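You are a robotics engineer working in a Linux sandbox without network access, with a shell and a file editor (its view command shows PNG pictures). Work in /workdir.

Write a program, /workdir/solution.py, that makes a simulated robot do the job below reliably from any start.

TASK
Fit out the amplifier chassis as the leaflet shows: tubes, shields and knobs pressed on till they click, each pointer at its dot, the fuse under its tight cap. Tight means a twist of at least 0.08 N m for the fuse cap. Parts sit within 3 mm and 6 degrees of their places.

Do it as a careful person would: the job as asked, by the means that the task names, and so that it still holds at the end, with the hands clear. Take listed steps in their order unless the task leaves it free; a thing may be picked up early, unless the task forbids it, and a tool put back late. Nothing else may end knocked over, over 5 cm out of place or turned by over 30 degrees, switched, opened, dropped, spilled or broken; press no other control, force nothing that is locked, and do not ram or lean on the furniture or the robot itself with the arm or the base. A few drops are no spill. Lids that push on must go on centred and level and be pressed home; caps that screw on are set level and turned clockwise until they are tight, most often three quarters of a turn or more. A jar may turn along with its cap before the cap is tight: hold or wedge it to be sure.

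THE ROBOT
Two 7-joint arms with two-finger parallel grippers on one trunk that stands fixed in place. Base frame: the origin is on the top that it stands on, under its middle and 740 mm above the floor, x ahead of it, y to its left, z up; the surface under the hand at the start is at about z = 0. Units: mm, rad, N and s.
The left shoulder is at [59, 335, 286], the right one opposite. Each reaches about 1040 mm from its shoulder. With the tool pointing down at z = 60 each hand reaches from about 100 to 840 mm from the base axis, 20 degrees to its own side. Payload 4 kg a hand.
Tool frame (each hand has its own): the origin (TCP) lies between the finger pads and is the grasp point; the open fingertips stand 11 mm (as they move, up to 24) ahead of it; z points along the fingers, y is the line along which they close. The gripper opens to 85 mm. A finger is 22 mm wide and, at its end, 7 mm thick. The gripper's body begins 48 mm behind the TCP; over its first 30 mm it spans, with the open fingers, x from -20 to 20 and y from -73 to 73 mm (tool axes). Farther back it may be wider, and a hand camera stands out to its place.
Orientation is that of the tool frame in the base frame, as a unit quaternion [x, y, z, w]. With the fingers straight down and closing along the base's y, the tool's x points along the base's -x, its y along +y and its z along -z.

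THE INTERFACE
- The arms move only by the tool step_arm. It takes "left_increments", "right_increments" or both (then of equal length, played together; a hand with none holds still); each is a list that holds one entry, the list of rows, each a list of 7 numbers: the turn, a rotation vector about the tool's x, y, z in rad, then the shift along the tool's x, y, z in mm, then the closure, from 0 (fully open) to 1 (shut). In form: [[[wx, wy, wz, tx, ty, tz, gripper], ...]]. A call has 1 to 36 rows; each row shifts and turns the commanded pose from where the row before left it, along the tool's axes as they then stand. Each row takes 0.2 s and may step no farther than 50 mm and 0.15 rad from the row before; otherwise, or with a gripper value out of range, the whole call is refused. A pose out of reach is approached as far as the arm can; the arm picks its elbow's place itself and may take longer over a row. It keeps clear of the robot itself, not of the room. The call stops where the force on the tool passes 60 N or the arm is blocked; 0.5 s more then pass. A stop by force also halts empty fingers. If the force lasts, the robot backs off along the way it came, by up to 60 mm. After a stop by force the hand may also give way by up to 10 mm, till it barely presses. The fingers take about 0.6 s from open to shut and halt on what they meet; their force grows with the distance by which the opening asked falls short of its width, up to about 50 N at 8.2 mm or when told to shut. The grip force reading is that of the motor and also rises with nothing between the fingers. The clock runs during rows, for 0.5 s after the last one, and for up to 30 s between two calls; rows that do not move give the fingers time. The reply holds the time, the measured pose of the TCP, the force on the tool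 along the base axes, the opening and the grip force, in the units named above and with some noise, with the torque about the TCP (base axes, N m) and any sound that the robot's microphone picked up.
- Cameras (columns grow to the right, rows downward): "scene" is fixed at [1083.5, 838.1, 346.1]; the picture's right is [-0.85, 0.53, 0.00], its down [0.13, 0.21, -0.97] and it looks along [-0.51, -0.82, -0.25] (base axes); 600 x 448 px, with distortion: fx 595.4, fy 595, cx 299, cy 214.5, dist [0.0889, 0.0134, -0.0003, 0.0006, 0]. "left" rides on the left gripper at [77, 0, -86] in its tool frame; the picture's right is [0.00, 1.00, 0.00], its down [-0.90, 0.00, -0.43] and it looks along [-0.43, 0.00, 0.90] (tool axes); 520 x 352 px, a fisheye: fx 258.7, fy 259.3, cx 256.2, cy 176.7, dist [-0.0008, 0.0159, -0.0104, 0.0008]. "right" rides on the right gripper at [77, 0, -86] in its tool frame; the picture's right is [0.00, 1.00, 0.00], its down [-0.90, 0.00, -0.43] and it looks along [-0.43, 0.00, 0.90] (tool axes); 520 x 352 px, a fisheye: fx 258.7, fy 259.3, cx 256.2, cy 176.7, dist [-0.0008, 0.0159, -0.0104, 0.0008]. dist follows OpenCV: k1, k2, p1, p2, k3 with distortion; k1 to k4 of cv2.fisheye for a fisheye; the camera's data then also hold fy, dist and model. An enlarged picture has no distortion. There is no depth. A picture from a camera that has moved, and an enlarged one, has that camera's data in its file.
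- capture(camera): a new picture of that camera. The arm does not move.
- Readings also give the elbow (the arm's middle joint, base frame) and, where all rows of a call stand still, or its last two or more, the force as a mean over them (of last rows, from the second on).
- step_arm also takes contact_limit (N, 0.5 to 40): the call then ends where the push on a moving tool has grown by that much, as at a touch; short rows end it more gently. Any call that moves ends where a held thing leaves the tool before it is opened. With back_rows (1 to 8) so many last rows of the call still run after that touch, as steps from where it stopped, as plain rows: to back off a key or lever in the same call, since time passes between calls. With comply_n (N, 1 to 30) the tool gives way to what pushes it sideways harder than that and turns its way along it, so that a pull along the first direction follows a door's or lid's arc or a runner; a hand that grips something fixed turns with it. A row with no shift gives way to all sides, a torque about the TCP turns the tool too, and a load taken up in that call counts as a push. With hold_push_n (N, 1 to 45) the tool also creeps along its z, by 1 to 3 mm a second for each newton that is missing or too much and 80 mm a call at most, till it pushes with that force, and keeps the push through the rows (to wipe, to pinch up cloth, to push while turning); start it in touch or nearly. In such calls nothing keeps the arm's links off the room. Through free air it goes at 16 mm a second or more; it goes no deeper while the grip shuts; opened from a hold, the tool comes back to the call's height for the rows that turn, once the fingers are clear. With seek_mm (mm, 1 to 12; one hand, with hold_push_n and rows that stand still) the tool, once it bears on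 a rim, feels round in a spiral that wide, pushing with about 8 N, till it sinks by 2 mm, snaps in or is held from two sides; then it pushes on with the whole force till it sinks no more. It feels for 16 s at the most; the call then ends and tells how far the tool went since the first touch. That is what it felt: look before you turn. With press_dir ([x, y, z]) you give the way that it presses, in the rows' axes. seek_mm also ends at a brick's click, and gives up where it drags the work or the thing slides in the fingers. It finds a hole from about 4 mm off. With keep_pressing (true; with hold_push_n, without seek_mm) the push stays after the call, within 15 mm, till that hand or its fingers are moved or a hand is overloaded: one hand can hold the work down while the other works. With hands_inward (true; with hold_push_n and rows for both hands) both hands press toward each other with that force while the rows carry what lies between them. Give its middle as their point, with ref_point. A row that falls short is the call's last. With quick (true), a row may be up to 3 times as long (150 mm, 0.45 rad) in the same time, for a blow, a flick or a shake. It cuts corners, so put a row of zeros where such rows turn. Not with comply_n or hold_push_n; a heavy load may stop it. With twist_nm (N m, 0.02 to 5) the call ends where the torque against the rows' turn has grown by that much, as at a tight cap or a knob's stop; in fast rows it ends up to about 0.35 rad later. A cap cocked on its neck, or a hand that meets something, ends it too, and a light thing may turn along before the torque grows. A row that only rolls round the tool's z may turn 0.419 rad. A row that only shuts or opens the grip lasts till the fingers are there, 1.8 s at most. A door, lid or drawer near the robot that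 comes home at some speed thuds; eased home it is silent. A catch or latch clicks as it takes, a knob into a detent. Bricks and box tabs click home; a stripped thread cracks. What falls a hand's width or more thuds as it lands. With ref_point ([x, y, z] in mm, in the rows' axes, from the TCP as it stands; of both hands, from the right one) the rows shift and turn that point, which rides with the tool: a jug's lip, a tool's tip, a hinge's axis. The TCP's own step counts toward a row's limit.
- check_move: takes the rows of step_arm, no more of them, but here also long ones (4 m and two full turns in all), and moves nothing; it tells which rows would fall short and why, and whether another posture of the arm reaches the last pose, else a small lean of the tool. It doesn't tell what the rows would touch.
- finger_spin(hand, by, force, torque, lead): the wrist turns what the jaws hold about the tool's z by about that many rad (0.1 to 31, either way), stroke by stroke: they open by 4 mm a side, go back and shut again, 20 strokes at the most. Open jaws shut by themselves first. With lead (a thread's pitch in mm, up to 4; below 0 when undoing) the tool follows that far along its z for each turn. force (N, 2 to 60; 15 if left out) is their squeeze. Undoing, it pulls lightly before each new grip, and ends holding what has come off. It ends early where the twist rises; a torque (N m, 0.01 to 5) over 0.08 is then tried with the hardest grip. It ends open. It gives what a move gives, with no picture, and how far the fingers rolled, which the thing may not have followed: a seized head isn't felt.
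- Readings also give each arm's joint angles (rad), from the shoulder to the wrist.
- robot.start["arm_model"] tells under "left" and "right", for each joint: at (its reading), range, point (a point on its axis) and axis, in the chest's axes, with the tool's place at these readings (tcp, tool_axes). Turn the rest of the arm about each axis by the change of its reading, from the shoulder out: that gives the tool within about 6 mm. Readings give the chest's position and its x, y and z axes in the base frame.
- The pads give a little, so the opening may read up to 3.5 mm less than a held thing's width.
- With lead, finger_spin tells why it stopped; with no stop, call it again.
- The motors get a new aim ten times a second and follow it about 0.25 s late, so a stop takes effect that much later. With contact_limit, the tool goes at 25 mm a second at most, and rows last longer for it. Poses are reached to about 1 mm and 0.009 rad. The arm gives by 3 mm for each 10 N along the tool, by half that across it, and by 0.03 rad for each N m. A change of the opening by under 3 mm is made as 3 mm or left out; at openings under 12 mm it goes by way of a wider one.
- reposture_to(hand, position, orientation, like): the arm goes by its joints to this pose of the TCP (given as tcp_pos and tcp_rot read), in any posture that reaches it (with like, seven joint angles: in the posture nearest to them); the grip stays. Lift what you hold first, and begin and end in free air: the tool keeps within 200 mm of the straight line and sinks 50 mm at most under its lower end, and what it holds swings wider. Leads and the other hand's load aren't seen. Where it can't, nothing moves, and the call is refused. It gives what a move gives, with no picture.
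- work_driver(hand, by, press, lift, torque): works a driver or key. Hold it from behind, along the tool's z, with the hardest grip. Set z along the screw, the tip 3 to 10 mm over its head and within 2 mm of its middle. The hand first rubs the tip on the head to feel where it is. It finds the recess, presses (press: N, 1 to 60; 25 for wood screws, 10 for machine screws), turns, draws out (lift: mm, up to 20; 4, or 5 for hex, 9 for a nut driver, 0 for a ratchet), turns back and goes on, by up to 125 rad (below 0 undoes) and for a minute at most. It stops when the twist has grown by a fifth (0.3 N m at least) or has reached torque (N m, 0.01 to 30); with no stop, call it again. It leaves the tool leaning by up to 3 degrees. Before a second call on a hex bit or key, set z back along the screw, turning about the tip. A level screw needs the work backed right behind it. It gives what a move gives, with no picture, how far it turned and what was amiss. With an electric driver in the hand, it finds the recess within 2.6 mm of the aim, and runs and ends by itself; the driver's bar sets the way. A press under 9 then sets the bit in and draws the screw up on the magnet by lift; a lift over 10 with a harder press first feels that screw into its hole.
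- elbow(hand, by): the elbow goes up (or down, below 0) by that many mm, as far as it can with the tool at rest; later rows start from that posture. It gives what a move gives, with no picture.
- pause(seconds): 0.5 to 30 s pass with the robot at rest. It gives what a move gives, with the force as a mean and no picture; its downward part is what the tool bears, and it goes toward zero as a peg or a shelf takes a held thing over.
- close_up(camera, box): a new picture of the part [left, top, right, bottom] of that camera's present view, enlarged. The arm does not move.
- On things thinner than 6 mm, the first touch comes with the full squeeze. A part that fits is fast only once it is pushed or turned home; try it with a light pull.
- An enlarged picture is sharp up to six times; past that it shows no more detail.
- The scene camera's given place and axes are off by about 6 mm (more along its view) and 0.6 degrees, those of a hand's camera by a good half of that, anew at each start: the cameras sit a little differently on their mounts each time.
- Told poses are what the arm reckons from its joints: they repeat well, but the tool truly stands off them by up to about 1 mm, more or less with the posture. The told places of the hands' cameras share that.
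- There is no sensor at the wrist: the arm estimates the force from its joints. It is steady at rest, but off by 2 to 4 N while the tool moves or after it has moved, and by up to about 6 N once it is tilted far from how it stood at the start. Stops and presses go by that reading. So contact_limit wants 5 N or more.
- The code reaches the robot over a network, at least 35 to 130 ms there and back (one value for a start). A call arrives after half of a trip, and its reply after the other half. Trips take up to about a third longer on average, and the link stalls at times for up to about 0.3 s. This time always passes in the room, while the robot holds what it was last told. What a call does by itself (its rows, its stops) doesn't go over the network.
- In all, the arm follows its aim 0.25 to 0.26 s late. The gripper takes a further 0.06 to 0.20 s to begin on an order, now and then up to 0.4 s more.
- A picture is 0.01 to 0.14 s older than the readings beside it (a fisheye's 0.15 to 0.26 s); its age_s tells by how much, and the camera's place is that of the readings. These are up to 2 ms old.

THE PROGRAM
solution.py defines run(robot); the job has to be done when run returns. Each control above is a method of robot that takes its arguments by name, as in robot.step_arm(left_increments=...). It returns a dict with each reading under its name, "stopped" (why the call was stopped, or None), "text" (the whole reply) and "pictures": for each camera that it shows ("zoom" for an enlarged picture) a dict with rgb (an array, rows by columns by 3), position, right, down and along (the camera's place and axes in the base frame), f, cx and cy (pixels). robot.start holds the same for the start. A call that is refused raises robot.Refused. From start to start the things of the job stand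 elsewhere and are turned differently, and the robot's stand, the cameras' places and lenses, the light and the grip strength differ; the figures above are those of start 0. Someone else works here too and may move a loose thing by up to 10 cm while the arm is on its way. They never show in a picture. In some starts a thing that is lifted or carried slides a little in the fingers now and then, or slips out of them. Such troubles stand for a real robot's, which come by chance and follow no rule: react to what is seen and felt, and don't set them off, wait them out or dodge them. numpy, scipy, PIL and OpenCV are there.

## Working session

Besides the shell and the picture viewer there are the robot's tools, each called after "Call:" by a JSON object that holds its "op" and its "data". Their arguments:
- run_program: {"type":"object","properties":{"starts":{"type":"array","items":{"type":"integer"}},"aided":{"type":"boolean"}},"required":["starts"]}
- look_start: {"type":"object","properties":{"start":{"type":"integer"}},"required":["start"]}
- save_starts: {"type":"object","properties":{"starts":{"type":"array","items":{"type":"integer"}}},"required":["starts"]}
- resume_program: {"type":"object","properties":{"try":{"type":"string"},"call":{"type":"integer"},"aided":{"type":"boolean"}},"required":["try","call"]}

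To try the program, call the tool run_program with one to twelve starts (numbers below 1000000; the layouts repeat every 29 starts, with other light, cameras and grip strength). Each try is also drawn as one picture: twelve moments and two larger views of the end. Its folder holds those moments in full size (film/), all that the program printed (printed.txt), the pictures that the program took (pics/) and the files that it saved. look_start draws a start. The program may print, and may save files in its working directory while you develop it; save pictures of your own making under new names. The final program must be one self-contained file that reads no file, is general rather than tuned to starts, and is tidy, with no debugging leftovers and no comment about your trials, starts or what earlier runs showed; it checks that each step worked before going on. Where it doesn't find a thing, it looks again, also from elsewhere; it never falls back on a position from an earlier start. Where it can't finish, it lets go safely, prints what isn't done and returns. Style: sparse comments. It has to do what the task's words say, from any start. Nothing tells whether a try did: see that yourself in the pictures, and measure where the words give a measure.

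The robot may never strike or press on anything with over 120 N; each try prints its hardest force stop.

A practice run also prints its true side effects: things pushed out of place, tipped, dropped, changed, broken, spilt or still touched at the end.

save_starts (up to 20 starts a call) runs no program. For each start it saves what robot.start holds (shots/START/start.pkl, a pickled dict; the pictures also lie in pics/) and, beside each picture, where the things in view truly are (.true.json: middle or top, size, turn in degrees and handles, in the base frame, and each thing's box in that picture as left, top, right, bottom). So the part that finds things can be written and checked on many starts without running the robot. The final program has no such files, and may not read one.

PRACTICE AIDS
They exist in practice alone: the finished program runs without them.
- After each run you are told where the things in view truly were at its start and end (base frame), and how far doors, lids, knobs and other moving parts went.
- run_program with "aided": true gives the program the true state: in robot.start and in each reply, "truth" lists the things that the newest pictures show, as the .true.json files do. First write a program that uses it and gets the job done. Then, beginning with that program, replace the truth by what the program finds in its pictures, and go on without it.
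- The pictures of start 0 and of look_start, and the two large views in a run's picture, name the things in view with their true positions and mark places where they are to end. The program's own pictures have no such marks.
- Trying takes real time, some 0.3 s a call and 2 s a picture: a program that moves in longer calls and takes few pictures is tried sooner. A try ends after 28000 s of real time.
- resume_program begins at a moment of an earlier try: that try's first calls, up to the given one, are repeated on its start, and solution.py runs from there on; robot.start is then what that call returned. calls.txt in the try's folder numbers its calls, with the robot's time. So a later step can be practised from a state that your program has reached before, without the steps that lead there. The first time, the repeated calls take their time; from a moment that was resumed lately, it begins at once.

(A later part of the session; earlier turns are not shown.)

```bash
cd /workdir && cat src/30_view.py src/40_chassis.py
```

```text
# ---------------------------------------------------------------- pictures

def told_pose(picture):
    R = np.c_[picture['right'], picture['down'], picture['along']]
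    return Pose(vec(*picture['position']), Rotation.from_matrix(R).as_matrix())


def nudge(error):
    """A small displacement: three shifts, then three turns in degrees."""
    return Pose(error[:3], Rotation.from_rotvec(np.radians(error[3:])).as_matrix())


def project(lens, eye, points):
    local = (points - eye.p) @ eye.R
    flat, depth = local[..., :2], local[..., 2:]
    if lens.get('model') == 'fisheye':
        angle = np.arctan2(norm(flat)[..., None], depth)
        flat = unit(flat) * angle * np.polyval([*lens['dist'][::-1], 1], np.minimum(angle, 1.3) ** 2)
    else:
        flat = flat / np.maximum(depth, 1)
    return flat * [lens['f'], lens.get('fy', lens['f'])] + [lens['cx'], lens['cy']]


def sample(image, pixels):
    pixels = np.clip(pixels, -1e4, 1e4).astype(np.float32)
    return cv2.remap(image, pixels[..., 0], pixels[..., 1], cv2.INTER_LINEAR, borderMode=cv2.BORDER_REPLICATE)


def in_sight(origin, points, solids):
    """Which points no solid's box hides from the origin."""
    seen, ways = np.ones(points.shape[:-1], bool), unit(points - origin)
    for solid in solids:
        toward_it = solid.frame.p - origin
        if toward_it @ toward_it - (ways @ toward_it).max(initial=0) ** 2 > solid.half @ solid.half:
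            continue
        eye, ray = -toward_it @ solid.frame.R, (points - origin) @ solid.frame.R + 1e-9
        a, b = (-solid.half - eye) / ray, (solid.half - eye) / ray
        enter, leave = np.minimum(a, b).max(-1), np.maximum(a, b).min(-1)
        seen &= (enter > leave) | (enter > 0.999) | (leave < 0)
    return seen


class View:
    def __init__(self, picture, arm):
        self.lens, self.arm, self.told = picture, arm, told_pose(picture)
        self.image = cv2.GaussianBlur(picture['rgb'].astype(np.float32), (0, 0), 0.6)
        self.free = np.ones(self.image.shape[:2], np.uint8)
        self.free[[0, 1, -2, -1]] = self.free[:, [0, 1, -2, -1]] = 0
        self.mask_fingers(arm.gap)

    @property
    def eye(self):
        return self.told @ nudge(self.arm.mount_error)

    @property
    def tool(self):
        return self.told @ self.arm.mount.inverse()

    @cached_property
    def colours(self):
        """The picture's opponent colours less the bench's."""
        colours = opponents(self.image)
        seen = cv2.blur(colours, (5, 5))[self.free > 0][::5]
        bench = self.arm.bench_colour
        for width in (0.05, 0.04, 0.03):
            near = (np.abs(seen - bench) < [1.5, width, 3 * width]).all(1)
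            if near.mean() > 0.04:
                bench = np.median(seen[near], 0)
        return colours - bench.astype(np.float32)

    @cached_property
    def likeness(self):
        """For each named colour, how like it each pixel is, from 0 to 1."""
        light, red, blue = cv2.split(cv2.GaussianBlur(self.colours, (0, 0), 1.1))
        tint = red + 0.25 * blue
        glare = tint + 0.1 * blue + 0.25 * np.maximum(light - 0.15, 0)
        grey = band(tint, 0.02, 0.065, 0.16, 0.21) * band(blue, -0.27, -0.18, 0.2, 0.3)
        return dict(bench=band(glare, -0.06, -0.025, 0.025, 0.06) * band(blue, -0.2, -0.12, 0.16, 0.24),
                    paper=band(glare, 0.025, 0.06, 0.2, 0.28) * band(blue, -0.28, -0.18, 0.18, 0.28),
                    wood=band(red, 0.1, 0.16, 0.34, 0.42) * band(blue, -0.7, -0.55, -0.28, -0.18),
                    metal=grey, black=grey * np.clip(0.5 - 1.3 * light, 0.3, 1),
                    cream=band(red, 0.04, 0.08, 0.17, 0.22) * band(blue, -0.3, -0.24, -0.11, -0.06) * np.clip(1 + 2 * light, 0, 1),
                    brown=band(red, 0.25, 0.38, 0.62, 0.8) * np.clip(0.3 - 3 * light, 0, 1),
                    red=band(red, 0.3, 0.5, 2, 3) * band(blue, -0.65, -0.52, 0, 0.1),
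                    blue=band(red, -2, -1, -0.3, -0.15) * band(blue, 0.3, 0.5, 2, 3))

    def project(self, points):
        return project(self.lens, self.eye, points)

    def pick(self, image, points):
        return sample(image, self.project(points).reshape(len(points), -1, 2)).reshape(points.shape[:-1] + image.shape[2:])

    def mask_fingers(self, gap):
        h, tip, slack = gap / 2, fingertip(gap), 1 if self.arm.mount_error.any() else 6
        blocks = [(11, h, h + 8, tip, tip - 38), (8, h, h + 14, tip - 5, tip - 38), (20, h - 2, h + 36, tip - 36, -75),
                  (20, 0, h, -47, -75)]
        for (x, near, far, front, back), side in itertools.product(blocks, (-1, 1)):
            corners = grid(np.linspace(-x - slack, x + slack, 3), side * np.linspace(near - slack, far + slack, 3),
                           np.linspace(back, front + slack, 3))
            outline = cv2.convexHull(self.project(self.tool.apply(corners)).round().astype(np.int32))
            cv2.fillConvexPoly(self.free, outline, 0)

    def shows(self, points, solids=()):
        """Which points are in the picture with nothing in front of them."""
        pixels = self.project(points).round().astype(int)
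        rows, columns = self.free.shape
        seen = self.free[pixels[..., 1].clip(0, rows - 1), pixels[..., 0].clip(0, columns - 1)] > 0
        return seen & in_sight(self.eye.p, points, solids)

    def find_edges(self, points, outward, tangents, tints, reach):
        """Looks across model edges for the strongest step; a tint is the colour step outward, or zero for any.

        Returns the strengths, the pixels found and the picture's directions across the edges.
        """
        pixels = self.project(points)
        along = unit(self.project(points + 0.1 * tangents) - pixels)
        across = along[:, ::-1] * [1, -1]
        across *= np.sign(((self.project(points + 0.1 * outward) - pixels) * across).sum(1) + 1e-12)[:, None]
        span = np.maximum(reach * self.lens['f'] / norm(points - self.eye.p), 2)
        count = 2 * int(min(span.max(), 30)) + 5
        offsets = span[:, None] * np.linspace(-1, 1, count)
        line = pixels[:, None] + offsets[..., None] * across[:, None]
        profile = sum(sample(self.image, line + shift * along[:, None]) for shift in (-1, 0, 1)) / 3
        pitch = offsets[:, 1] - offsets[:, 0]
        step = np.gradient(profile, axis=1) / (pitch[:, None, None] * (profile.mean((1, 2), keepdims=True) + 25))
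        strength = np.where(tints.any(1)[:, None], np.einsum('nkc,nc->nk', step, unit(tints)), norm(step))
        best, rows = strength[:, 1:-1].argmax(1) + 1, np.arange(len(points))
        before, peak, after = (strength[rows, best + k] for k in (-1, 0, 1))
        fine = np.clip(0.5 * (after - before) / np.maximum(2 * peak - before - after, 1e-6), -1, 1)
        found = pixels + (offsets[rows, best] + fine * pitch)[:, None] * across
        return np.where(peak >= np.maximum(before, after), peak, 0), found, across


class Sheet:
    """A level raster over the bench: rows run along x, columns along y."""

    def __init__(self, xs, ys, pitch):
        self.pitch, self.origin = pitch, vec(xs[0], ys[0])
        self.xy = np.stack(np.meshgrid(np.arange(*xs, pitch), np.arange(*ys, pitch), indexing='ij'), -1)

    def points(self, z):
        return np.dstack([self.xy, np.full(self.xy.shape[:2], z)])

    def cell(self, points):
        index = ((points[..., :2] - self.origin) / self.pitch).round().astype(int)
        return tuple(np.moveaxis(index.clip(0, np.subtract(self.xy.shape[:2], 1)), -1, 0))


def band(values, a, b, c, d):
    """Rises from 0 at a to 1 at b, and falls from c to d."""
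    return np.clip(np.minimum((values - a) / (b - a), (d - values) / (d - c)), 0, 1)


def opponents(rgb):
    """Log brightness, red against green, blue against yellow."""
    r, g, b = np.moveaxis(np.log(np.asarray(rgb, np.float32) + 12), -1, 0)
    return np.stack([(r + g + b) / 3, r - g, b - (r + g) / 2], -1)


def match_edges(view, frame, edges, reach, solids):
    """Those of a thing's level edge points that were found, their pixels and the directions across them."""
    local, outward, tints = edges
    points, outward = frame.apply(local), outward @ frame.R.T
    strength, pixels, across = view.find_edges(points, outward, np.cross(UP, outward), tints, reach)
    seen = view.shows(points + UP, solids)
    good = seen & (strength > 0.035)
    return local[good], pixels[good], across[good], seen.sum()


def fit_edges(view, frame, edges, solids=(), reaches=(4, 2.5, 1.2, 0.8)):
    """The thing's frame as this view shows it, and the share of its visible edges that agree."""
    for reach in reaches:
        local, pixels, across, seen = match_edges(view, frame, edges, reach, solids)
        if len(local) < 30:
            return frame, 0.
        scale = norm(frame.apply(local) - view.eye.p) / view.lens['f']

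        def moved(v):
            return frame @ placed(v[0], v[1], v[3], v[2])

        def misses(v):
            miss = ((view.project(moved(v).apply(local)) - pixels) * across).sum(1) * scale
            return np.r_[miss, 0.15 * moved(v).p[2], 0.02 * v]

        fit = least_squares(misses, np.zeros(4), loss='cauchy', f_scale=reach / 4)
        frame = moved(fit.x)
    return frame, (np.abs(fit.fun[:-5]) < 0.5).sum() / seen


def edge_model(circles, lines):
    """Points, outward directions and colour steps of level circles and straight edges."""
    edges = []
    for places, radius, z, tint in circles:
        ways = toward(np.arange(0, 360, 15 if radius > 5 else 22.5))
        edges += [(vec(*place, z) + radius * way, way, tint) for place in places for way in ways]
    for middle, way, half, tint in lines:
        edges += [(middle + s * np.cross(UP, way), way, tint) for s in np.linspace(-half, half, int(half / 4))]
    return [np.array(column, float) for column in zip(*edges)]


def best_match(image, draw, radius, sheet, yaws, method=cv2.TM_CCOEFF_NORMED):
    """Score and pose of the best match of a pattern; draw(x, y) gives its channels and where it counts."""
    steps = np.arange(-int(radius / sheet.pitch), int(radius / sheet.pitch) + 1) * sheet.pitch
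    x, y = np.meshgrid(steps, steps, indexing='ij')
    border = len(steps) // 2
    image = cv2.copyMakeBorder(image.astype(np.float32), *[border] * 4, cv2.BORDER_REPLICATE)
    best = (-1, None)
    for yaw in yaws:
        c, s, _ = toward(yaw)
        pattern, mask = draw(c * x + s * y, c * y - s * x)
        score = cv2.matchTemplate(image, pattern.astype(np.float32), method, mask=mask.astype(np.uint8))
        score[~(np.abs(score) <= 1)] = -1
        cell = np.unravel_index(score.argmax(), score.shape)
        if score[cell] > best[0]:
            best = (score[cell], placed(*sheet.xy[cell], yaw))
    return best


# ---------------------------------------------------------------- the chassis
# Its frame: origin on the bench under the middle of the row of small sockets, x toward the knobs.

DECK = 54.
OCTALS = [(-58, -60), (-58, 0), (-58, 60)]
NOVALS = [(0, -30), (0, 30), (0, 90)]
SHAFTS = [(56, -90), (56, -30), (56, 30), (56, 90)]
DOTS = [(32.5, y) for _, y in SHAFTS]
HOLDER = (10, -125)
BRIGHTER, DARKER, REDDER = (1, 1, 1), (-1, -1, -1), (1, -0.5, -0.5)

CHASSIS_EDGES = edge_model(
    [(DOTS, 3.5, DECK, DARKER), (SHAFTS[:1], 17.5, DECK, np.negative(REDDER)), (SHAFTS[1:3], 17.5, DECK, (0, 1, 1)),
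     (SHAFTS[3:], 17.5, DECK, DARKER), (OCTALS, 10, 65.6, BRIGHTER), (NOVALS, 6.65, 63.4, (1, 0.4, 0.1))],
    [(vec(57 + 30.93 * side, 0, DECK), (side, 0, 0), 168, BRIGHTER) for side in (-1, 1)]
    + [(vec(57, 173.8 * side, DECK), (0, side, 0), 26, BRIGHTER) for side in (-1, 1)])


def chassis_solids(frame):
    solids = [Box(frame, (-96, 95), (-180, 180), (0, DECK))]
    for side in (-1, 1):
        solids += [Box(frame, (-70, -42), (95 * side, 168 * side), (0, 115)),
                   Box(frame, (-86, -24), (104 * side, 155 * side), (0, 111))]
    for places, radius, top in ((OCTALS, 18, 66), (NOVALS, 11.5, 63.5), (SHAFTS, 3.2, 70.5), ([HOLDER], 11, 75)):
        solids += [Rod(frame @ placed(*place), radius, (DECK - 1, top)) for place in places]
    return solids


def draw_chassis(x, y):
    rgb = np.full(x.shape + (3,), (120, 120, 90))
    rgb[(np.abs(x) < 95) & (np.abs(y) < 180)] = (165, 140, 105)
    rgb[(np.abs(x - 57) < 31) & (np.abs(y) < 174)] = (85, 90, 80)
    rgb[(np.abs(x + 56) < 28) & (np.abs(np.abs(y) - 132) < 34)] = (60, 48, 38)
    dark = (50, 38, 28)
    for places, radius, colour in ((OCTALS, 18, (220, 195, 150)), (OCTALS, 10, dark), (NOVALS, 11.5, (150, 85, 42)),
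                                   (NOVALS, 6.5, dark), (SHAFTS[:1], 17.5, (190, 60, 40)), (SHAFTS[1:3], 17.5, (75, 60, 48)),
                                   (SHAFTS[3:], 17.5, (220, 180, 115)), ([HOLDER], 11, dark)):
        for a, b in places:
            rgb[np.hypot(x - a, y - b) < radius] = colour
    return cv2.GaussianBlur(opponents(rgb) * [1, 2, 2], (0, 0), 0.8), (np.abs(x) < 102) & (np.abs(y) < 186)


def spot_chassis(view):
    sheet = Sheet((400, 900), (view.eye.p[1] - 520, view.eye.p[1] + 520), 5)
    score, rough = best_match(opponents(view.pick(view.image, sheet.points(DECK + 4))) * [1, 2, 2], draw_chassis, 215, sheet,
                              range(0, 360, 8))
    sheet = Sheet(rough.p[0] + vec(-230, 230), rough.p[1] + vec(-230, 230), 2.5)
    return best_match(opponents(view.pick(view.image, sheet.points(DECK + 4))) * [1, 2, 2], draw_chassis, 215, sheet,
                      rough.yaw + np.arange(-6, 6.1, 1.5))


def calibrate(arm, views, frame, solids):
    """Finds how the hand's camera sits on its mount from views of the chassis; returns the chassis frame."""
    matches = []
    for view in views:
        seen, share = fit_edges(view, frame, CHASSIS_EDGES, solids, (9, 6, 4, 2.5, 1.2))
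        if share > 0.45:
            matches.append((view, *match_edges(view, seen, CHASSIS_EDGES, 1, solids)[:3]))
    if len(matches) < 3:
        raise Trouble('too few clear views of the chassis')

    def misses(v):
        chassis, shifts = frame @ placed(*v[6:9]), v[9:].reshape(-1, 3)
        terms = [0.3 * v[:3] / 4, 0.3 * v[3:6] / 0.4, 0.3 * shifts.ravel() / 0.4]
        for (view, local, pixels, across), shift in zip(matches, shifts):
            eye = view.told @ nudge(v[:6]) + shift
            miss = ((project(view.lens, eye, chassis.apply(local)) - pixels) * across).sum(1)
            terms.append(0.3 * np.arcsinh(miss / 0.3) / 3)
        return np.concatenate(terms)

    fit = least_squares(misses, np.r_[arm.mount_error, np.zeros(3 + 3 * len(matches))])
    arm.mount_error = fit.x[:6]
    return frame @ placed(*fit.x[6:9])
```

```bash
cd /workdir && cat src/45_parts.py
```

```text
# ---------------------------------------------------------------- the loose parts
# A part's frame: origin under its foot, z along its axis, x along the pointer.


@dataclass(frozen=True, eq=False)
class Kind:
    name: str
    hull: tuple
    skin: tuple
    waist: tuple
    droop: float = 0.

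    @property
    def length(self):
        return self.hull[-1][1]

    @property
    def radius(self):
        return max(r for _, _, r in self.hull)

    @cache
    def probes(self, pitch):
        """Points over the opaque skin, the same just clear of the hull, normals scaled by area, and colours."""
        probes = []
        for (z0, r0, _), (z1, r1, colour) in zip(self.skin, self.skin[1:]):
            rings = int(np.hypot(z1 - z0, r1 - r0) / pitch + 1) if colour else 0
            for a in (np.arange(rings) + 0.5) / max(rings, 1):
                r, z = r0 + a * (r1 - r0), z0 + a * (z1 - z0)
                count = max(int(2 * np.pi * r / pitch + 1), 6)
                hull = max(radius for low, high, radius in self.hull if low <= z <= high)
                for way in toward((np.arange(count) + a * rings / 2) * 360 / count):
                    normal = ((z1 - z0) * way - (r1 - r0) * UP) * 2 * np.pi * r / (rings * count)
                    beside = z * UP + (r if z0 == z1 else hull) * way + 3.5 * unit(normal)
                    probes.append((z * UP + r * way, beside, normal, colour))
        return [np.array(column) for column in zip(*probes)]


def octal(name, length, base):
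    return Kind(name, ((0, 10, 10), (10, 32, 16.5), (32, length - 9, 15), (length - 9, length, 11)),
                ((0, 0, None), (0, 9, 'metal'), (10, 9, 'metal'), (10, 16.5, base), (32, 16.5, base), (32, 9, base), (41, 9, None),
                 (length - 17, 9, 'black'), (length - 10, 13, None), (length - 1, 8, 'metal'), (length - 1, 0, 'metal')),
                (35, length - 9, 30), 2.)


def knob(colour):
    return Kind(f'{colour} knob', ((0, 4, 14), (4, 19, 12)),
                ((0, 14, None), (3, 14, colour), (4, 12, colour), (19, 11, colour), (19, 0, colour)),
                (6, 19, 23))


RECTIFIER, POWER = octal('rectifier tube', 76, 'brown'), octal('power tube', 88, 'black')
PREAMP = Kind('preamp tube', ((0, 7, 6.5), (7, 48, 11), (48, 55, 8)),
              ((0, 0, None), (0, 6, 'metal'), (6, 6, 'metal'), (13, 6.5, None), (39, 6.5, 'black'), (41.5, 9.5, None),
               (51, 6.5, 'metal'), (51, 0, 'metal')), (8, 48, 22))
SHIELD = Kind('tube shield', ((0, 63, 15),),
              ((0, 12, None), (0, 15, 'blue'), (9, 15, 'blue'), (9, 13.5, 'blue'), (60, 13.5, 'blue'), (63, 11, 'blue'), (63, 6, 'blue')),
              (0, 62, 30))
FUSE = Kind('fuse', ((0, 32, 3.2),), ((0, 3, None), (32, 3, 'metal'), (32, 0, 'metal')), (0, 32, 6))
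CAP = Kind('fuse cap', ((0, 24, 13),), ((0, 13, None), (24, 13, 'black'), (24, 0, 'black')), (0, 24, 26))
KNOBS = RED, BLACK, CREAM = knob('red'), knob('black'), knob('cream')


def agreement(views, kind, poses, pitch, solids=None):
    """How much more its colours show inside the part's outline than outside, at each pose; and its area.

    With solids, the poses lie close together and what is hidden at the first is left out.
    """
    points, beside, normals, colours = kind.probes(pitch)
    sums, whole = np.zeros((2, 2, len(poses.p))), 0
    for view in views:
        eyes = poses.inverse().apply(view.eye.p[None])
        facing = (unit(eyes - points) * unit(normals)).sum(-1)
        whole = np.maximum(whole, np.maximum(facing, 0) @ norm(normals))
        for total, spots, weights in zip(sums, (points, beside), (facing, 1 - 3 * np.abs(facing))):
            used = weights.max(0) > 0
            if solids is not None:
                used &= view.shows(poses[0].apply(spots), solids)
            if used.any():
                weights = np.maximum(weights[:, used], 0) * norm(normals[used])
                pixels = view.project(poses.apply(spots[used]))
                like = np.zeros(weights.shape)
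                for colour in set(colours[used]):
                    like[:, colours[used] == colour] = sample(view.likeness[colour], pixels[:, colours[used] == colour])
                weights *= sample(view.free, pixels)
                total += [(weights * like).sum(1), weights.sum(1)]
    inside, outside = sums[:, 0] / (sums[:, 1] + 10)
    return (inside - outside) * np.minimum(sums[0, 1] / (0.7 * whole), 1), whole


def resting(kind, spots, lying, floor=0.):
    """Poses of a part that lies or stands with its middle over the spots (x, y, yaw)."""
    R = turn('z', spots[:, 2]) @ turn('y', (90. + kind.droop) * lying)
    middles = np.c_[spots[:, :2], np.full(len(spots), floor + (kind.radius if lying else kind.length / 2))]
    return Pose(middles - kind.length / 2 * R[..., 2], R)


@dataclass(eq=False)
class Part:
    kind: Kind
    pose: Pose
    score: float = 0.
    area: float = 0.
    certainty: float = 0.

    @property
    def lying(self):
        return bool(abs(self.pose.z[2]) < 0.5)

    @property
    def middle(self):
        return self.pose.at(0, 0, self.kind.length / 2)

    @property
    def spot(self):
        return vec(*self.middle[:2], heading(self.pose.z))

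    @property
    def floor(self):
        return self.middle[2] - (self.kind.radius if self.lying else self.kind.length / 2)

    @property
    def evidence(self):
        upright_on_pins = self.kind.hull[0][2] < self.kind.radius and not self.lying and self.pose.p[2] < 3
        return (self.score - (0.42 if upright_on_pins else 0.3)) * self.area

    @property
    def solids(self):
        return [Rod(self.pose, r, (z0, z1)) for z0, z1, r in self.kind.hull]

    @property
    def balls(self):
        count = int(self.kind.length / self.kind.radius) + 1
        heights = np.linspace(0.7 * self.kind.radius, self.kind.length - 0.7 * self.kind.radius, count)
        return self.pose.apply(heights[:, None] * UP), np.full(count, float(self.kind.radius))

    def overlaps(self, other):
        axis = self.pose.apply(np.linspace(5, self.kind.length - 5, 9)[:, None] * UP)
        return min(solid.distance(axis).min() for solid in other.solids) < 0.4 * self.kind.radius


def fit_part(views, kind, spot, lying, solids, steps=(4, 2), floor=0.):
    """The part's best pose near the spot (x, y, yaw)."""
    for step in steps:
        moves = step * grid((0, -1, 1), (0, -1, 1), (0, -1.5, 1.5) if lying else [0])
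        for _ in range(4):
            poses = resting(kind, spot + moves, lying, floor)
            scores, areas = agreement(views, kind, poses, 1 + 1.2 * step, solids)
            best = scores.argmax()
            spot = spot + moves[best]
            if best == 0 or scores[best] < 0.12:
                break
        if scores[best] < 0.15:
            break
    return Part(kind, poses[best], scores[best], areas[best])


def spot_parts(views, kind, lying, seeds, floor=0.):
    """Spots (x, y, yaw) among the seeds at which a view seems to show such a part."""
    yaws = np.arange(0, 360 if lying else 1, 15)
    spots = np.c_[np.repeat(seeds, len(yaws), 0), np.tile(yaws, len(seeds))]
    scores = np.concatenate([agreement(views, kind, resting(kind, some, lying, floor), 10)[0]
                             for some in np.array_split(spots, len(spots) // 1000 + 1)])
    found = []
    while scores.max() > 0.17 and len(found) < 9:
        found.append(spots[scores.argmax()])
        scores[(norm(spots[:, :2] - found[-1][:2]) < 20) & (np.abs(wrap(spots[:, 2] - found[-1][2], 180)) < 40)] = 0
    return found


def pointer(views, part):
    """The contrast and the heading of the stripe on a part's top."""
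    angles, contrast, count = np.arange(0, 360, 4), 0, 0
    points = part.pose.at(0, 0, part.kind.length) + toward(angles)[:, None] * np.arange(3., 9.)[:, None]
    for view in views:
        if view.shows(points).all():
            light = view.pick(view.colours[..., 0], points).mean(1)
            contrast, count = contrast + light - np.median(light), count + 1
    contrast = ndimage.gaussian_filter1d((-1 if part.kind is CREAM else 1) * (contrast + 0. * angles), 2, mode='wrap')
    return contrast.max() / max(count, 1), angles[contrast.argmax()]


def pointer_turn(views, knob):
    """By how much the stripe on a knob runs off the way that its pose says; 0 if no view shows it clearly."""
    rs, xs, turns = np.arange(3, 7.6, 0.25), np.arange(-3.5, 3.51, 0.1), []
    points = knob.pose.apply(grid(rs, xs, [knob.kind.length])).reshape(len(rs), len(xs), 3)
    for view in views:
        light = view.pick(view.colours[..., 0], points) * (-1 if knob.kind is CREAM else 1)
        light -= np.percentile(light, 30, 1)[:, None]
        weights = np.maximum(light - 0.4 * light.max(1)[:, None], 1e-9)
        middles = weights @ xs / weights.sum(1)
        line = np.polyfit(rs, middles, 1)
        if light.max(1).min() > 0.15 and np.std(middles - np.polyval(line, rs)) < 0.1:
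            turns.append(np.degrees(np.arctan(line[0])))
    return np.mean(turns) if turns else 0.


def strip(view, part, zs, xs):
    """Points over a part's outline: along its axis, and across it as the view sees it."""
    across = unit(np.cross(part.pose.z, view.eye.p - part.middle))
    return part.pose.apply(zs[:, None] * UP)[:, None] + xs[:, None] * across


def shield_rightness(view, part):
    """How much wider a lying shield looks at its foot than at its top."""
    zs = vec(3, 5, 7, 56, 58, 60)
    points = strip(view, part, zs, np.arange(-17.5, 17.6, 0.5))
    return view.shows(points).all() * view.pick(view.likeness['blue'], points).sum(1) @ np.sign(30 - zs) / 240


def preamp_rightness(view, part):
    """How well a lying preamp tube shows its outline this way round, with striped pins at its foot."""
    zs, xs = np.arange(-12, 66.1, 0.5), np.arange(-12, 12.1, 0.5)
    points, slant = strip(view, part, zs, xs), abs(unit(view.eye.p - part.middle) @ part.pose.z)
    rings = [(z, 5.8, 0.7) for z in range(8)] + [(z, 6, 1) for z in range(15, 38)] + [(13, 9.5, 1), (39, 9.5, 1)] \
        + [(z, 9.7 - 0.32 * (z - 42), 1) for z in range(42, 51)]
    outline = np.max([cover * (np.hypot((zs[16:-16, None] - z) / (0.6 + slant * r), xs / r) < 1) for z, r, cover in rings], 0)
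    match = cv2.matchTemplate(view.pick(view.likeness['metal'], points), outline.astype(np.float32), cv2.TM_CCOEFF_NORMED)
    pins = view.pick(view.colours[..., 0], points[match.argmax() + 10:][:9]).mean(0)
    stripes = np.median(np.abs(pins - ndimage.gaussian_filter1d(pins, 1.5))[np.abs(xs) <= 6])
    return view.shows(points).all() * (match.max() + 0.04 * np.log(stripes + 0.004))


def refine(views, part, solids):
    """Sets a part's pose as finely as close views allow."""
    rightness = part.lying and {SHIELD: shield_rightness, PREAMP: preamp_rightness}.get(part.kind)
    fits = [fit_part(views, part.kind, part.spot + [0, 0, flip], part.lying, solids, (2, 1, 0.5), part.floor)
            for flip in (0, 180)[:1 + bool(rightness)]]
    if rightness:
        part.certainty += sum(rightness(view, fits[0]) - rightness(view, fits[1]) for view in views)
    part.pose, part.certainty = fits[-int(part.certainty < 0)].pose, abs(part.certainty)
    if part.kind in KNOBS:
        part.pose = placed(*part.pose.p[:2], pointer(views, part)[1], part.pose.p[2])
        part.pose = part.pose @ placed(0, 0, pointer_turn(views, part))


def octal_kind(views, pose, solids):
    """Tells the two large tubes apart by the colour of the base."""
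    ways = toward(np.arange(0, 360, 10.))
    points = pose.apply(np.concatenate([16.2 * ways + z * UP for z in (20, 26, 32)]))
    normals, brown, total = np.tile(ways @ pose.R.T, (3, 1)), 0, 0
    for view in views:
        weights = np.maximum((unit(view.eye.p - points) * normals).sum(1) - 0.05, 0) * view.shows(points, solids)
        brown, total = brown + weights @ view.pick(view.likeness['brown'], points), total + weights.sum()
    return RECTIFIER if brown > 0.3 * total else POWER
```

```bash
cd /workdir && cat src/50_bench.py src/70_survey.py
```

```text
# ---------------------------------------------------------------- the bench and what stands on it

RACK_TOP = 20.
RACK_LARGE = [(-45, y) for y in (-58, 0, 58)]
RACK_SMALL = [(20, y) for y in (-58, 0, 58)]
RACK_FUSE = [(62, 29)]
CLUTTER_HEIGHT = 85.
RACK_EDGES = edge_model(
    [(RACK_LARGE, 10.5, RACK_TOP, BRIGHTER), (RACK_SMALL, 7.2, RACK_TOP, BRIGHTER)],
    [(vec(80 * side, 0, RACK_TOP), (side, 0, 0), 80, (-1, -0.6, -0.2)) for side in (-1, 1)]
    + [(vec(0, 85 * side, RACK_TOP), (0, side, 0), 75, (-1, -0.6, -0.2)) for side in (-1, 1)])


def bench_colour(view, chassis):
    """The commonest colour round the chassis, in opponent colours."""
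    points = chassis.apply(grid(np.arange(-130, 131, 6), np.arange(-450, 451, 6), [0]))
    colours = opponents(view.pick(view.image, points[view.shows(points, chassis_solids(chassis)[:5])]))
    alike = (np.abs(colours[::7, None] - colours) < [0.6, 0.025, 0.06]).all(-1)
    return np.median(colours[alike[alike.sum(1).argmax()]], 0)


def leaflet_solids(frame):
    """A leaflet's stand: the foot plate, the board that leans back along x, and its two struts."""
    board = frame @ Pose(vec(-94, 0, 0), turn('y', 30.))
    solids = [Box(frame, (-97, 97), (-210, 210), (0, 3)), Box(board, (-3, 3), (-210, 210), (0, 307))]
    strut = frame @ Pose(vec(92, 0, 0), turn('y', -15.))
    return solids + [Box(strut, (-70, 0), (y - 3, y + 3), (0, 225)) for y in (-140, 140)]


def leaflet_outline(margin):
    """Points along the rims of board and plate, that far outside them."""
    slope = vec(0.5, 0, 0.866)
    points = [vec(-94, y, 0) + (307 + margin) * slope for y in np.linspace(-200, 200, 16)]
    points += [vec(x + np.sign(x) * margin, y, 0) for x in (-97, 97) for y in np.linspace(-200, 200, 12)]
    for y in (-210 - margin, 210 + margin):
        points += [vec(-94, y, 0) + s * slope for s in np.linspace(20, 297, 10)]
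        points += [vec(x, y, 0) for x in np.linspace(-80, 87, 6)]
    return np.array(points)


def fit_leaflet(views, frame):
    """Shifts a leaflet till there is paper just inside its outline and none outside; returns the contrast too."""
    for step, margin in ((20, 16), (12, 12), (8, 8), (4, 6), (2, 4), (1, 4), (0, 9)):
        frames = [frame @ placed(*move * [step, step, step / 4]) for move in grid(*[(0, -1, 1)] * 3)]
        inner, outer = (np.array([f.apply(outline) for f in frames]) for outline in map(leaflet_outline, (-margin, margin)))
        score, count = 0, 30
        for view in views:
            seen = view.shows(inner[0]) & view.shows(outer[0])
            inside, outside = (view.pick(view.likeness['paper'], points) for points in (inner, outer))
            score, count = score + ((2 * inside - 1 - outside) * seen).sum(1), count + seen.sum()
        frame = frames[score.argmax()]
    return score.max() / count, frame


def draw_footprint(x, y):
    beyond = np.maximum(np.abs(x) - 97, np.abs(y) - 210)
    return np.where(beyond < 0, 1, -1) / (beyond < 24).sum(), beyond < 24


def draw_rack(x, y):
    beyond = np.maximum(np.abs(x) - 80, np.abs(y) - 85)
    return np.where(beyond < 0, 1, -2) / (beyond < 16).sum(), beyond < 16


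def spot_rack(view, solids):
    """The rack's frame as this view shows it, and the share of its edges that agree."""
    sheet = Sheet((300, 960), view.eye.p[1] + vec(-330, 330), 3)
    points = sheet.points(RACK_TOP)
    wood = 0.9 * view.pick(view.likeness['wood'], points) * view.shows(points, solids)
    rough = best_match(wood, draw_rack, 140, sheet, range(0, 90, 4), cv2.TM_CCORR)[1]
    return max((fit_edges(view, rough @ placed(0, 0, yaw), RACK_EDGES, solids, (7, 4, 2.5, 1.2, 0.8))
                for yaw in range(0, 360, 90)), key=lambda fit: fit[1])


def convex(mask):
    hull = cv2.convexHull(np.argwhere(mask)[:, ::-1].astype(np.int32))
    return cv2.fillConvexPoly(np.zeros(mask.shape, np.uint8), hull, 1) > 0


class Clutter(Box):
    """Whatever else stands on the bench, as columns over its footprint."""

    def __init__(self, sheet, mask):
        super().__init__(placed(0, 0), (-2000, 2000), (-2000, 2000), (0, CLUTTER_HEIGHT))
        self.sheet = sheet
        self.away = ndimage.distance_transform_edt(~mask) * sheet.pitch if mask.any() else np.full(mask.shape, 99.)

    def outside(self, local):
        return np.array([self.away[self.sheet.cell(local.T)] - 0.5, local[2] - self.half[2]])


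class Bench:
    """What is known of the bench and of the things on it."""

    def __init__(self, chassis):
        self.chassis, self.rack, self.leaflets, self.clutter = chassis, None, [], []
        self.loose, self.fitted = [], []
        self.sheet = Sheet((200, 1000), chassis.p[1] + vec(-760, 640), 4)
        self.top = self.stand = self.bare = None

    @property
    def fixtures(self):
        solids = chassis_solids(self.chassis)
        for frame in self.leaflets:
            plate, *boards = leaflet_solids(frame)
            solids += [plate] + [board.grown(4) for board in boards]
        return solids + ([Box(self.rack, (-80, 80), (-85, 85), (0, RACK_TOP))] if self.rack else [])

    @property
    def screens(self):
        """What hides parts from view."""
        return [solid for solid in self.fixtures if solid.half.max() > 20 and solid.half[2] > 2] \
            + [Box(frame, (-60, 80), (-150, 150), (0, 12)) for frame in self.leaflets]

    def solids(self, without=None):
        parts = [part for part in self.loose + self.fitted if part is not without]
        return self.fixtures + self.clutter + [solid for part in parts for solid in part.solids]

    def covered(self, solids, margin):
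        points = self.sheet.points(2)
        return np.any([solid.distance(points) < margin for solid in solids], 0)

    def shares(self, views, name, solids=()):
        """How like the colour each view shows each cell of the bench, and whether it shows the cell."""
        points = self.sheet.points(0)
        seen = np.array([view.shows(points, solids) & (unit(view.eye.p - points)[..., 2] > 0.55) for view in views])
        return seen * [view.pick(view.likeness[name], points) for view in views], seen

    def find_leaflets(self, views):
        bare = ndimage.binary_opening(self.shares(views, 'bench')[0].max(0) > 0.5)
        self.top = convex(ndimage.binary_opening(bare, iterations=5))
        paper, seen = self.shares(views, 'paper')
        evidence = np.where(bare, -1, paper.sum(0) / np.maximum(seen.sum(0), 1))
        evidence[self.covered(chassis_solids(self.chassis)[:1], 5) | ~self.top] = -0.5
        self.leaflets = []
        for _ in range(3):
            rough = best_match(evidence, draw_footprint, 270, self.sheet, range(0, 180, 6), cv2.TM_CCORR)[1]
            score, frame = max((fit_leaflet(views, rough @ placed(x, 0, yaw)) for yaw in (0, 180) for x in (-40, 0, 40)),
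                               key=lambda fit: fit[0])
            if score > 0.27:
                self.leaflets.append(frame)
            evidence[self.covered(leaflet_solids(frame if score > 0.27 else rough)[:1], 10)] = -1

    def find_rack(self, views):
        self.rack = None
        frame, share = max((spot_rack(view, self.screens) for view in views), key=lambda fit: fit[1])
        if share < 0.42:
            raise Trouble('the rack is not to be seen')
        self.rack = placed(*frame.p[:2], frame.yaw)
        wood, seen = self.shares(views, 'wood', self.screens)
        wood = (wood.sum(0) > 0.3 * seen.sum(0)) & ndimage.binary_erosion(self.top, iterations=5) & ~self.covered(self.fixtures, 8)
        patches, count = ndimage.label(ndimage.binary_closing(ndimage.binary_opening(wood), iterations=4))
        self.stand = np.zeros(wood.shape, bool)
        for patch in range(1, count + 1):
            if (patches == patch).sum() > 200:
                self.stand |= convex(patches == patch)

    def refit_rack(self, views):
        fits = [fit_edges(view, self.rack, RACK_EDGES, self.screens[:3]) for view in views]
        frames = [frame for frame, share in fits if share > 0.4]
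        if not frames:
            raise Trouble('the rack is not where it was')
        rack = placed(*np.mean([frame.p[:2] for frame in frames], 0), frames[0].yaw)
        for part in filter(self.in_rack, self.loose):
            part.pose = rack @ self.rack.inverse() @ part.pose
        self.rack = rack

    def over_rack(self, point):
        return bool((np.abs(self.rack.inverse().at(*point)[:2]) < [80, 85]).all())

    def in_rack(self, part):
        return self.over_rack(part.middle) and part.floor < RACK_TOP - 3 and not part.lying

    def find_clutter(self, views):
        bench, seen = self.shares(views, 'bench', self.screens)
        self.bare, self.clutter = bench.sum(0) > 0.25 * seen.sum(0), []
        other = self.top & (seen.sum(0) > 1) & ~self.bare & ~self.covered(self.solids(), 6)
        self.clutter = [Clutter(self.sheet, ndimage.binary_opening(other, iterations=3) | self.stand)]

    def free_places(self, part, lying):
        """Poses on the bare bench, away from its rim, at which the part would touch nothing."""
        inside = ndimage.binary_erosion(self.top, iterations=10) & (self.sheet.xy[..., 0] > 380)
        inside &= ndimage.binary_erosion(ndimage.binary_closing(self.bare, iterations=6), iterations=4)
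        spots, yaws = self.sheet.xy[::6, ::6][inside[::6, ::6]], np.arange(0, 360, 20)
        places = resting(part.kind, np.c_[np.repeat(spots, len(yaws), 0), np.tile(yaws, len(spots))], lying)
        axes = places.apply(np.linspace(0, part.kind.length, 4)[:, None] * UP)
        room = np.min([solid.distance(axes).min(1) for solid in self.solids(part)], 0) - part.kind.radius
        return places[(room > 12) & inside[self.sheet.cell(axes)].all(1)]

    def candidates(self, views, sheet):
        """Whatever parts the views might show on the bench within the sheet."""
        points, screens = sheet.points(11), self.screens
        seen = np.array([view.shows(points, screens) for view in views])
        fused = {name: np.where(seen, [view.pick(view.likeness[name], points) for view in views], 1).min(0) * seen.any(0)
                 for name in ('metal', 'black', 'brown', 'blue', 'red', 'cream')}
        plates = self.covered([leaflet_solids(frame)[0] for frame in self.leaflets] + screens[:1], 4)[self.sheet.cell(points)]
        fused['metal'] = np.where(plates, 2 * fused['black'] - 1, fused['metal']).clip(0) + fused['brown']
        under_boards = [Box(frame, (-94, 45), (-210, 210), (0, 12)) for frame in self.leaflets]
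        allowed = ndimage.binary_erosion(self.top, iterations=2) & ~ndimage.binary_dilation(self.stand) \
            & ~self.covered(screens + under_boards, 4)
        found = []
        for kind in (RECTIFIER, POWER, PREAMP, SHIELD, CAP, *KNOBS):
            likely = cv2.GaussianBlur(fused[kind.skin[-1][2]], (0, 0), 1) > 0.3
            seeds = sheet.xy[likely & allowed[self.sheet.cell(points)]]
            for lying in (False, True)[:(1 + (kind.length > 40)) * bool(len(seeds))]:
                for spot in spot_parts(views, kind, lying, seeds):
                    showing = [view for view in views if view.shows(vec(*spot[:2], 15)[None], screens)[0]]
                    found += [fit_part(showing, kind, spot + [0, 0, flip], lying, screens)
                              for flip in (0, 180)[:(1 + lying) * bool(showing)]]
        return [part for part in found if allowed[self.sheet.cell(part.middle)]]

    def racked(self, views):
        """The parts that the views might show in the holes of the rack."""
        found = []
        for kind, holes, floor in ((None, RACK_LARGE, 10), (PREAMP, RACK_SMALL, 13), (FUSE, RACK_FUSE, 6)):
            for hole in holes:
                pose = self.rack @ placed(*hole, 0, floor)
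                part = Part(kind or octal_kind(views, pose, self.screens), pose)
                (score,), (area,) = agreement(views, part.kind, pose[None], 2.5, self.screens)
                found.append(replace(part, score=score + 0.1, area=area))
        return found

    def take_stock(self, views, sheet, within=lambda part: True):
        """Puts the parts that best explain the views in place of those believed to be there."""
        kept, found = [part for part in self.loose if not within(part)], []
        nearest = min([frame.p[0] for frame in self.leaflets], default=350)
        for part in self.candidates(views, sheet) + self.racked(views):
            if part.score > 0.33 and part.kind.length < 30:
                contrast, angle = pointer(views, part)
                if (contrast > 0.15) != (part.kind in KNOBS):
                    continue
                part.pose = placed(*part.pose.p[:2], angle)
            if part.score > (0.33 if part.middle[0] > nearest or part.kind in (SHIELD, *KNOBS) else 0.45):
                found.append(part)
        chosen = []
        for part in sorted(found, key=lambda part: -part.evidence):
            if not any(part.overlaps(other) or other.overlaps(part) for other in chosen):
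                chosen.append(part)
        chosen = [part for part in chosen if within(part)]
        self.loose = chosen + [part for part in kept if not any(part.overlaps(other) for other in chosen)]


# ---------------------------------------------------------------- looking round

SIGHT = unit(vec(0, -0.2, 1))


def unknown(height):
    return [Box(placed(0, 0), (250, 1200), (-1500, 1500), (0, height))]


UNKNOWN = unknown(285)


class Scout:
    """Moves the hands' cameras about and keeps the picture of the bench up to date."""

    def __init__(self, rig):
        self.rig, self.arms, self.busy = rig, rig.arms, set(rig.arms)
        self.bench, self.searches = None, 0

    def solids(self):
        return self.bench.solids() if self.bench and self.bench.clutter else UNKNOWN

    def park(self, arm):
        side = np.sign(arm.shoulder[1])
        arm.travel(Pose(vec(330, 520 * side, 420), lean(30 * side, 10)), self.solids())
        self.busy.discard(arm)

    def use(self, arm):
        for other in self.busy - {arm}:
            self.park(other)
        self.busy.add(arm)

    def vantage(self, arm, target, distance, earlier=(), roll=0., solids=None):
        """Takes the camera to a steep, free view of the target that differs from the earlier ones."""
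        solids = solids or self.solids()
        azimuth, tilt, away = grid(range(-60, 61, 15), range(-20, 61, 8), distance * vec(1, 1.2, 1.45, 1.8)).T
        R = lean(arm.azimuth(target) + azimuth, tilt) @ turn('z', roll)
        sight = R @ arm.camera.R @ SIGHT
        eyes = target - away[:, None] * sight
        tools = Pose(eyes - R @ arm.camera.p, R)
        cost = 3 * away / distance + 8 * (1 + sight[:, 2]) + np.abs(azimuth) / 100
        for view in earlier:
            cost += 4 * np.exp(-(norm(sight - unit(target - view.eye.p)) / 0.3) ** 2)
        live = np.flatnonzero((arm.outline(tools)[2] > 10) & (arm.room(tools, round(arm.gap), solids) > 15))
        if solids is not UNKNOWN:
            area, screens = target + grid((-30, 0, 30), (-30, 0, 30), [0]), self.bench.screens
            cost[live] += [6 - 6 * in_sight(eye, area, screens).mean() for eye in eyes[live]]
        for index in live[np.argsort(cost[live])][:40]:
            q = arm.solve(tools[index])
            if q is not None and abs(q[4]) < 1.2 and (route := arm.route(tools[index], solids)):
                self.use(arm)
                return arm.travel(tools[index], solids, route=route)
        raise Trouble('no place to look from')

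    def nearest_arm(self, point):
        return min(self.arms, key=lambda arm: norm(point - arm.shoulder))

    def find_chassis(self):
        left = self.rig.arms[0]
        for y in (260, 0, 520, -250):
            self.vantage(left, vec(700, y, 0), 470)
            wide = left.look()
            rough = spot_chassis(wide)[1]
            self.vantage(left, rough.p, 450)
            close = left.look(rough.p, 260)
            rough = spot_chassis(close)[1]
            frame, share = fit_edges(close, rough, CHASSIS_EDGES, chassis_solids(rough)[1:5], (9, 6, 4, 2.5, 1.2))
            if share > 0.5:
                return placed(*frame.p[:2], frame.yaw)
        raise Trouble('the chassis is not to be seen')

    def sweep(self, shift):
        """Wide and enlarged views of the bench on both sides of the chassis, from over everything."""
        wide, close = [], []
        spots = [(0, 0, 0), (80, 320, 0), (-60, 280, 0), (-190, 370, 0), (-200, 120, 1), (-200, -200, 1),
                 (40, -230, 0), (-110, -260, 0), (20, -440, 0), (-120, -420, 0), (-200, -480, 1)]
        for x, y, overview in spots:
            target = vec(690 + x, self.bench.chassis.p[1] + y, 0) + shift
            arm = self.nearest_arm(target + [0, 60, 0])
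            self.vantage(arm, target, 600 if overview else 450, solids=UNKNOWN)
            wide.append(arm.look())
            if arm.bench_colour is None:
                arm.bench_colour = bench_colour(wide[-1], self.bench.chassis)
            if y and not overview:
                close.append(arm.look(target, 270))
        return wide, close

    def calibrate(self, arm):
        views, chassis = [], self.bench.chassis
        solids = [solid.grown(10) for solid in self.bench.fixtures] + unknown(100)
        target = chassis.at(15, 0, DECK)
        target[1] += np.clip(arm.shoulder[1] - target[1], -50, 50)
        for distance, roll in ((380, 0), (230, 70), (230, 0), (230, -70), (330, -50), (200, 20)):
            self.vantage(arm, target, distance, roll=roll, solids=solids)
            views.append(arm.look(target, 170))
        return calibrate(arm, views, chassis, chassis_solids(chassis)[1:5])

    def start(self):
        for arm in self.arms:
            arm.move(arm.aim + max(0, 390 - arm.aim.p[2]) * UP, 40)
        self.bench = bench = Bench(self.find_chassis())
        self.arms = [arm for arm in self.arms if norm(bench.chassis.p - arm.shoulder) < 900] or self.arms
        wide, close = self.sweep(0)
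        bench.find_leaflets(wide)
        frames = [self.calibrate(arm) for arm in self.arms[::-1]]
        bench.chassis = placed(*np.mean([frame.p[:2] for frame in frames], 0), frames[0].yaw)
        self.study(wide, close)

    def study(self, wide, close):
        bench = self.bench
        bench.find_leaflets(wide)
        bench.find_rack(close)
        bench.take_stock(close, Sheet((320, 920), bench.chassis.p[1] + vec(-600, 560), 4))
        bench.find_clutter(wide + close)

    def search(self):
        """Surveys the bench anew, each time from other places."""
        self.searches += 1
        self.study(*self.sweep(60 * toward(130 * self.searches)))

    def examine(self, centre, radius, distance, count):
        """Takes stock round a point from several sides; returns the views."""
        arm, views, bench = self.nearest_arm(centre), [], self.bench
        for _ in range(count):
            self.vantage(arm, centre, distance, views)
            views.append(arm.look(centre, radius + 65))
        if bench.over_rack(centre):
            bench.refit_rack(views)
        sheet = Sheet(*(centre[:2, None] + (radius + 32) * vec(-1, 1)), 4)
        bench.take_stock(views, sheet, lambda part: norm((part.middle - centre)[:2]) < radius)
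        return views

    def look_round(self, point):
        self.examine(vec(*point[:2], 10), 135, 330, 3)

    def inspect(self, part):
        """Looks closely at where the part is believed to be; returns the part of that kind found there, or None."""
        bench, views = self.bench, self.examine(part.middle, 40, 230, 2)
        near = [other for other in bench.loose if other.kind is part.kind and norm(other.middle - part.middle) < 42]
        found = min(near, key=lambda other: norm(other.middle - part.middle), default=None)
        if found and not bench.in_rack(found):
            found.certainty = part.certainty * round(found.pose.z @ part.pose.z) * found.lying
            refine(views, found, bench.screens)
        return found
```

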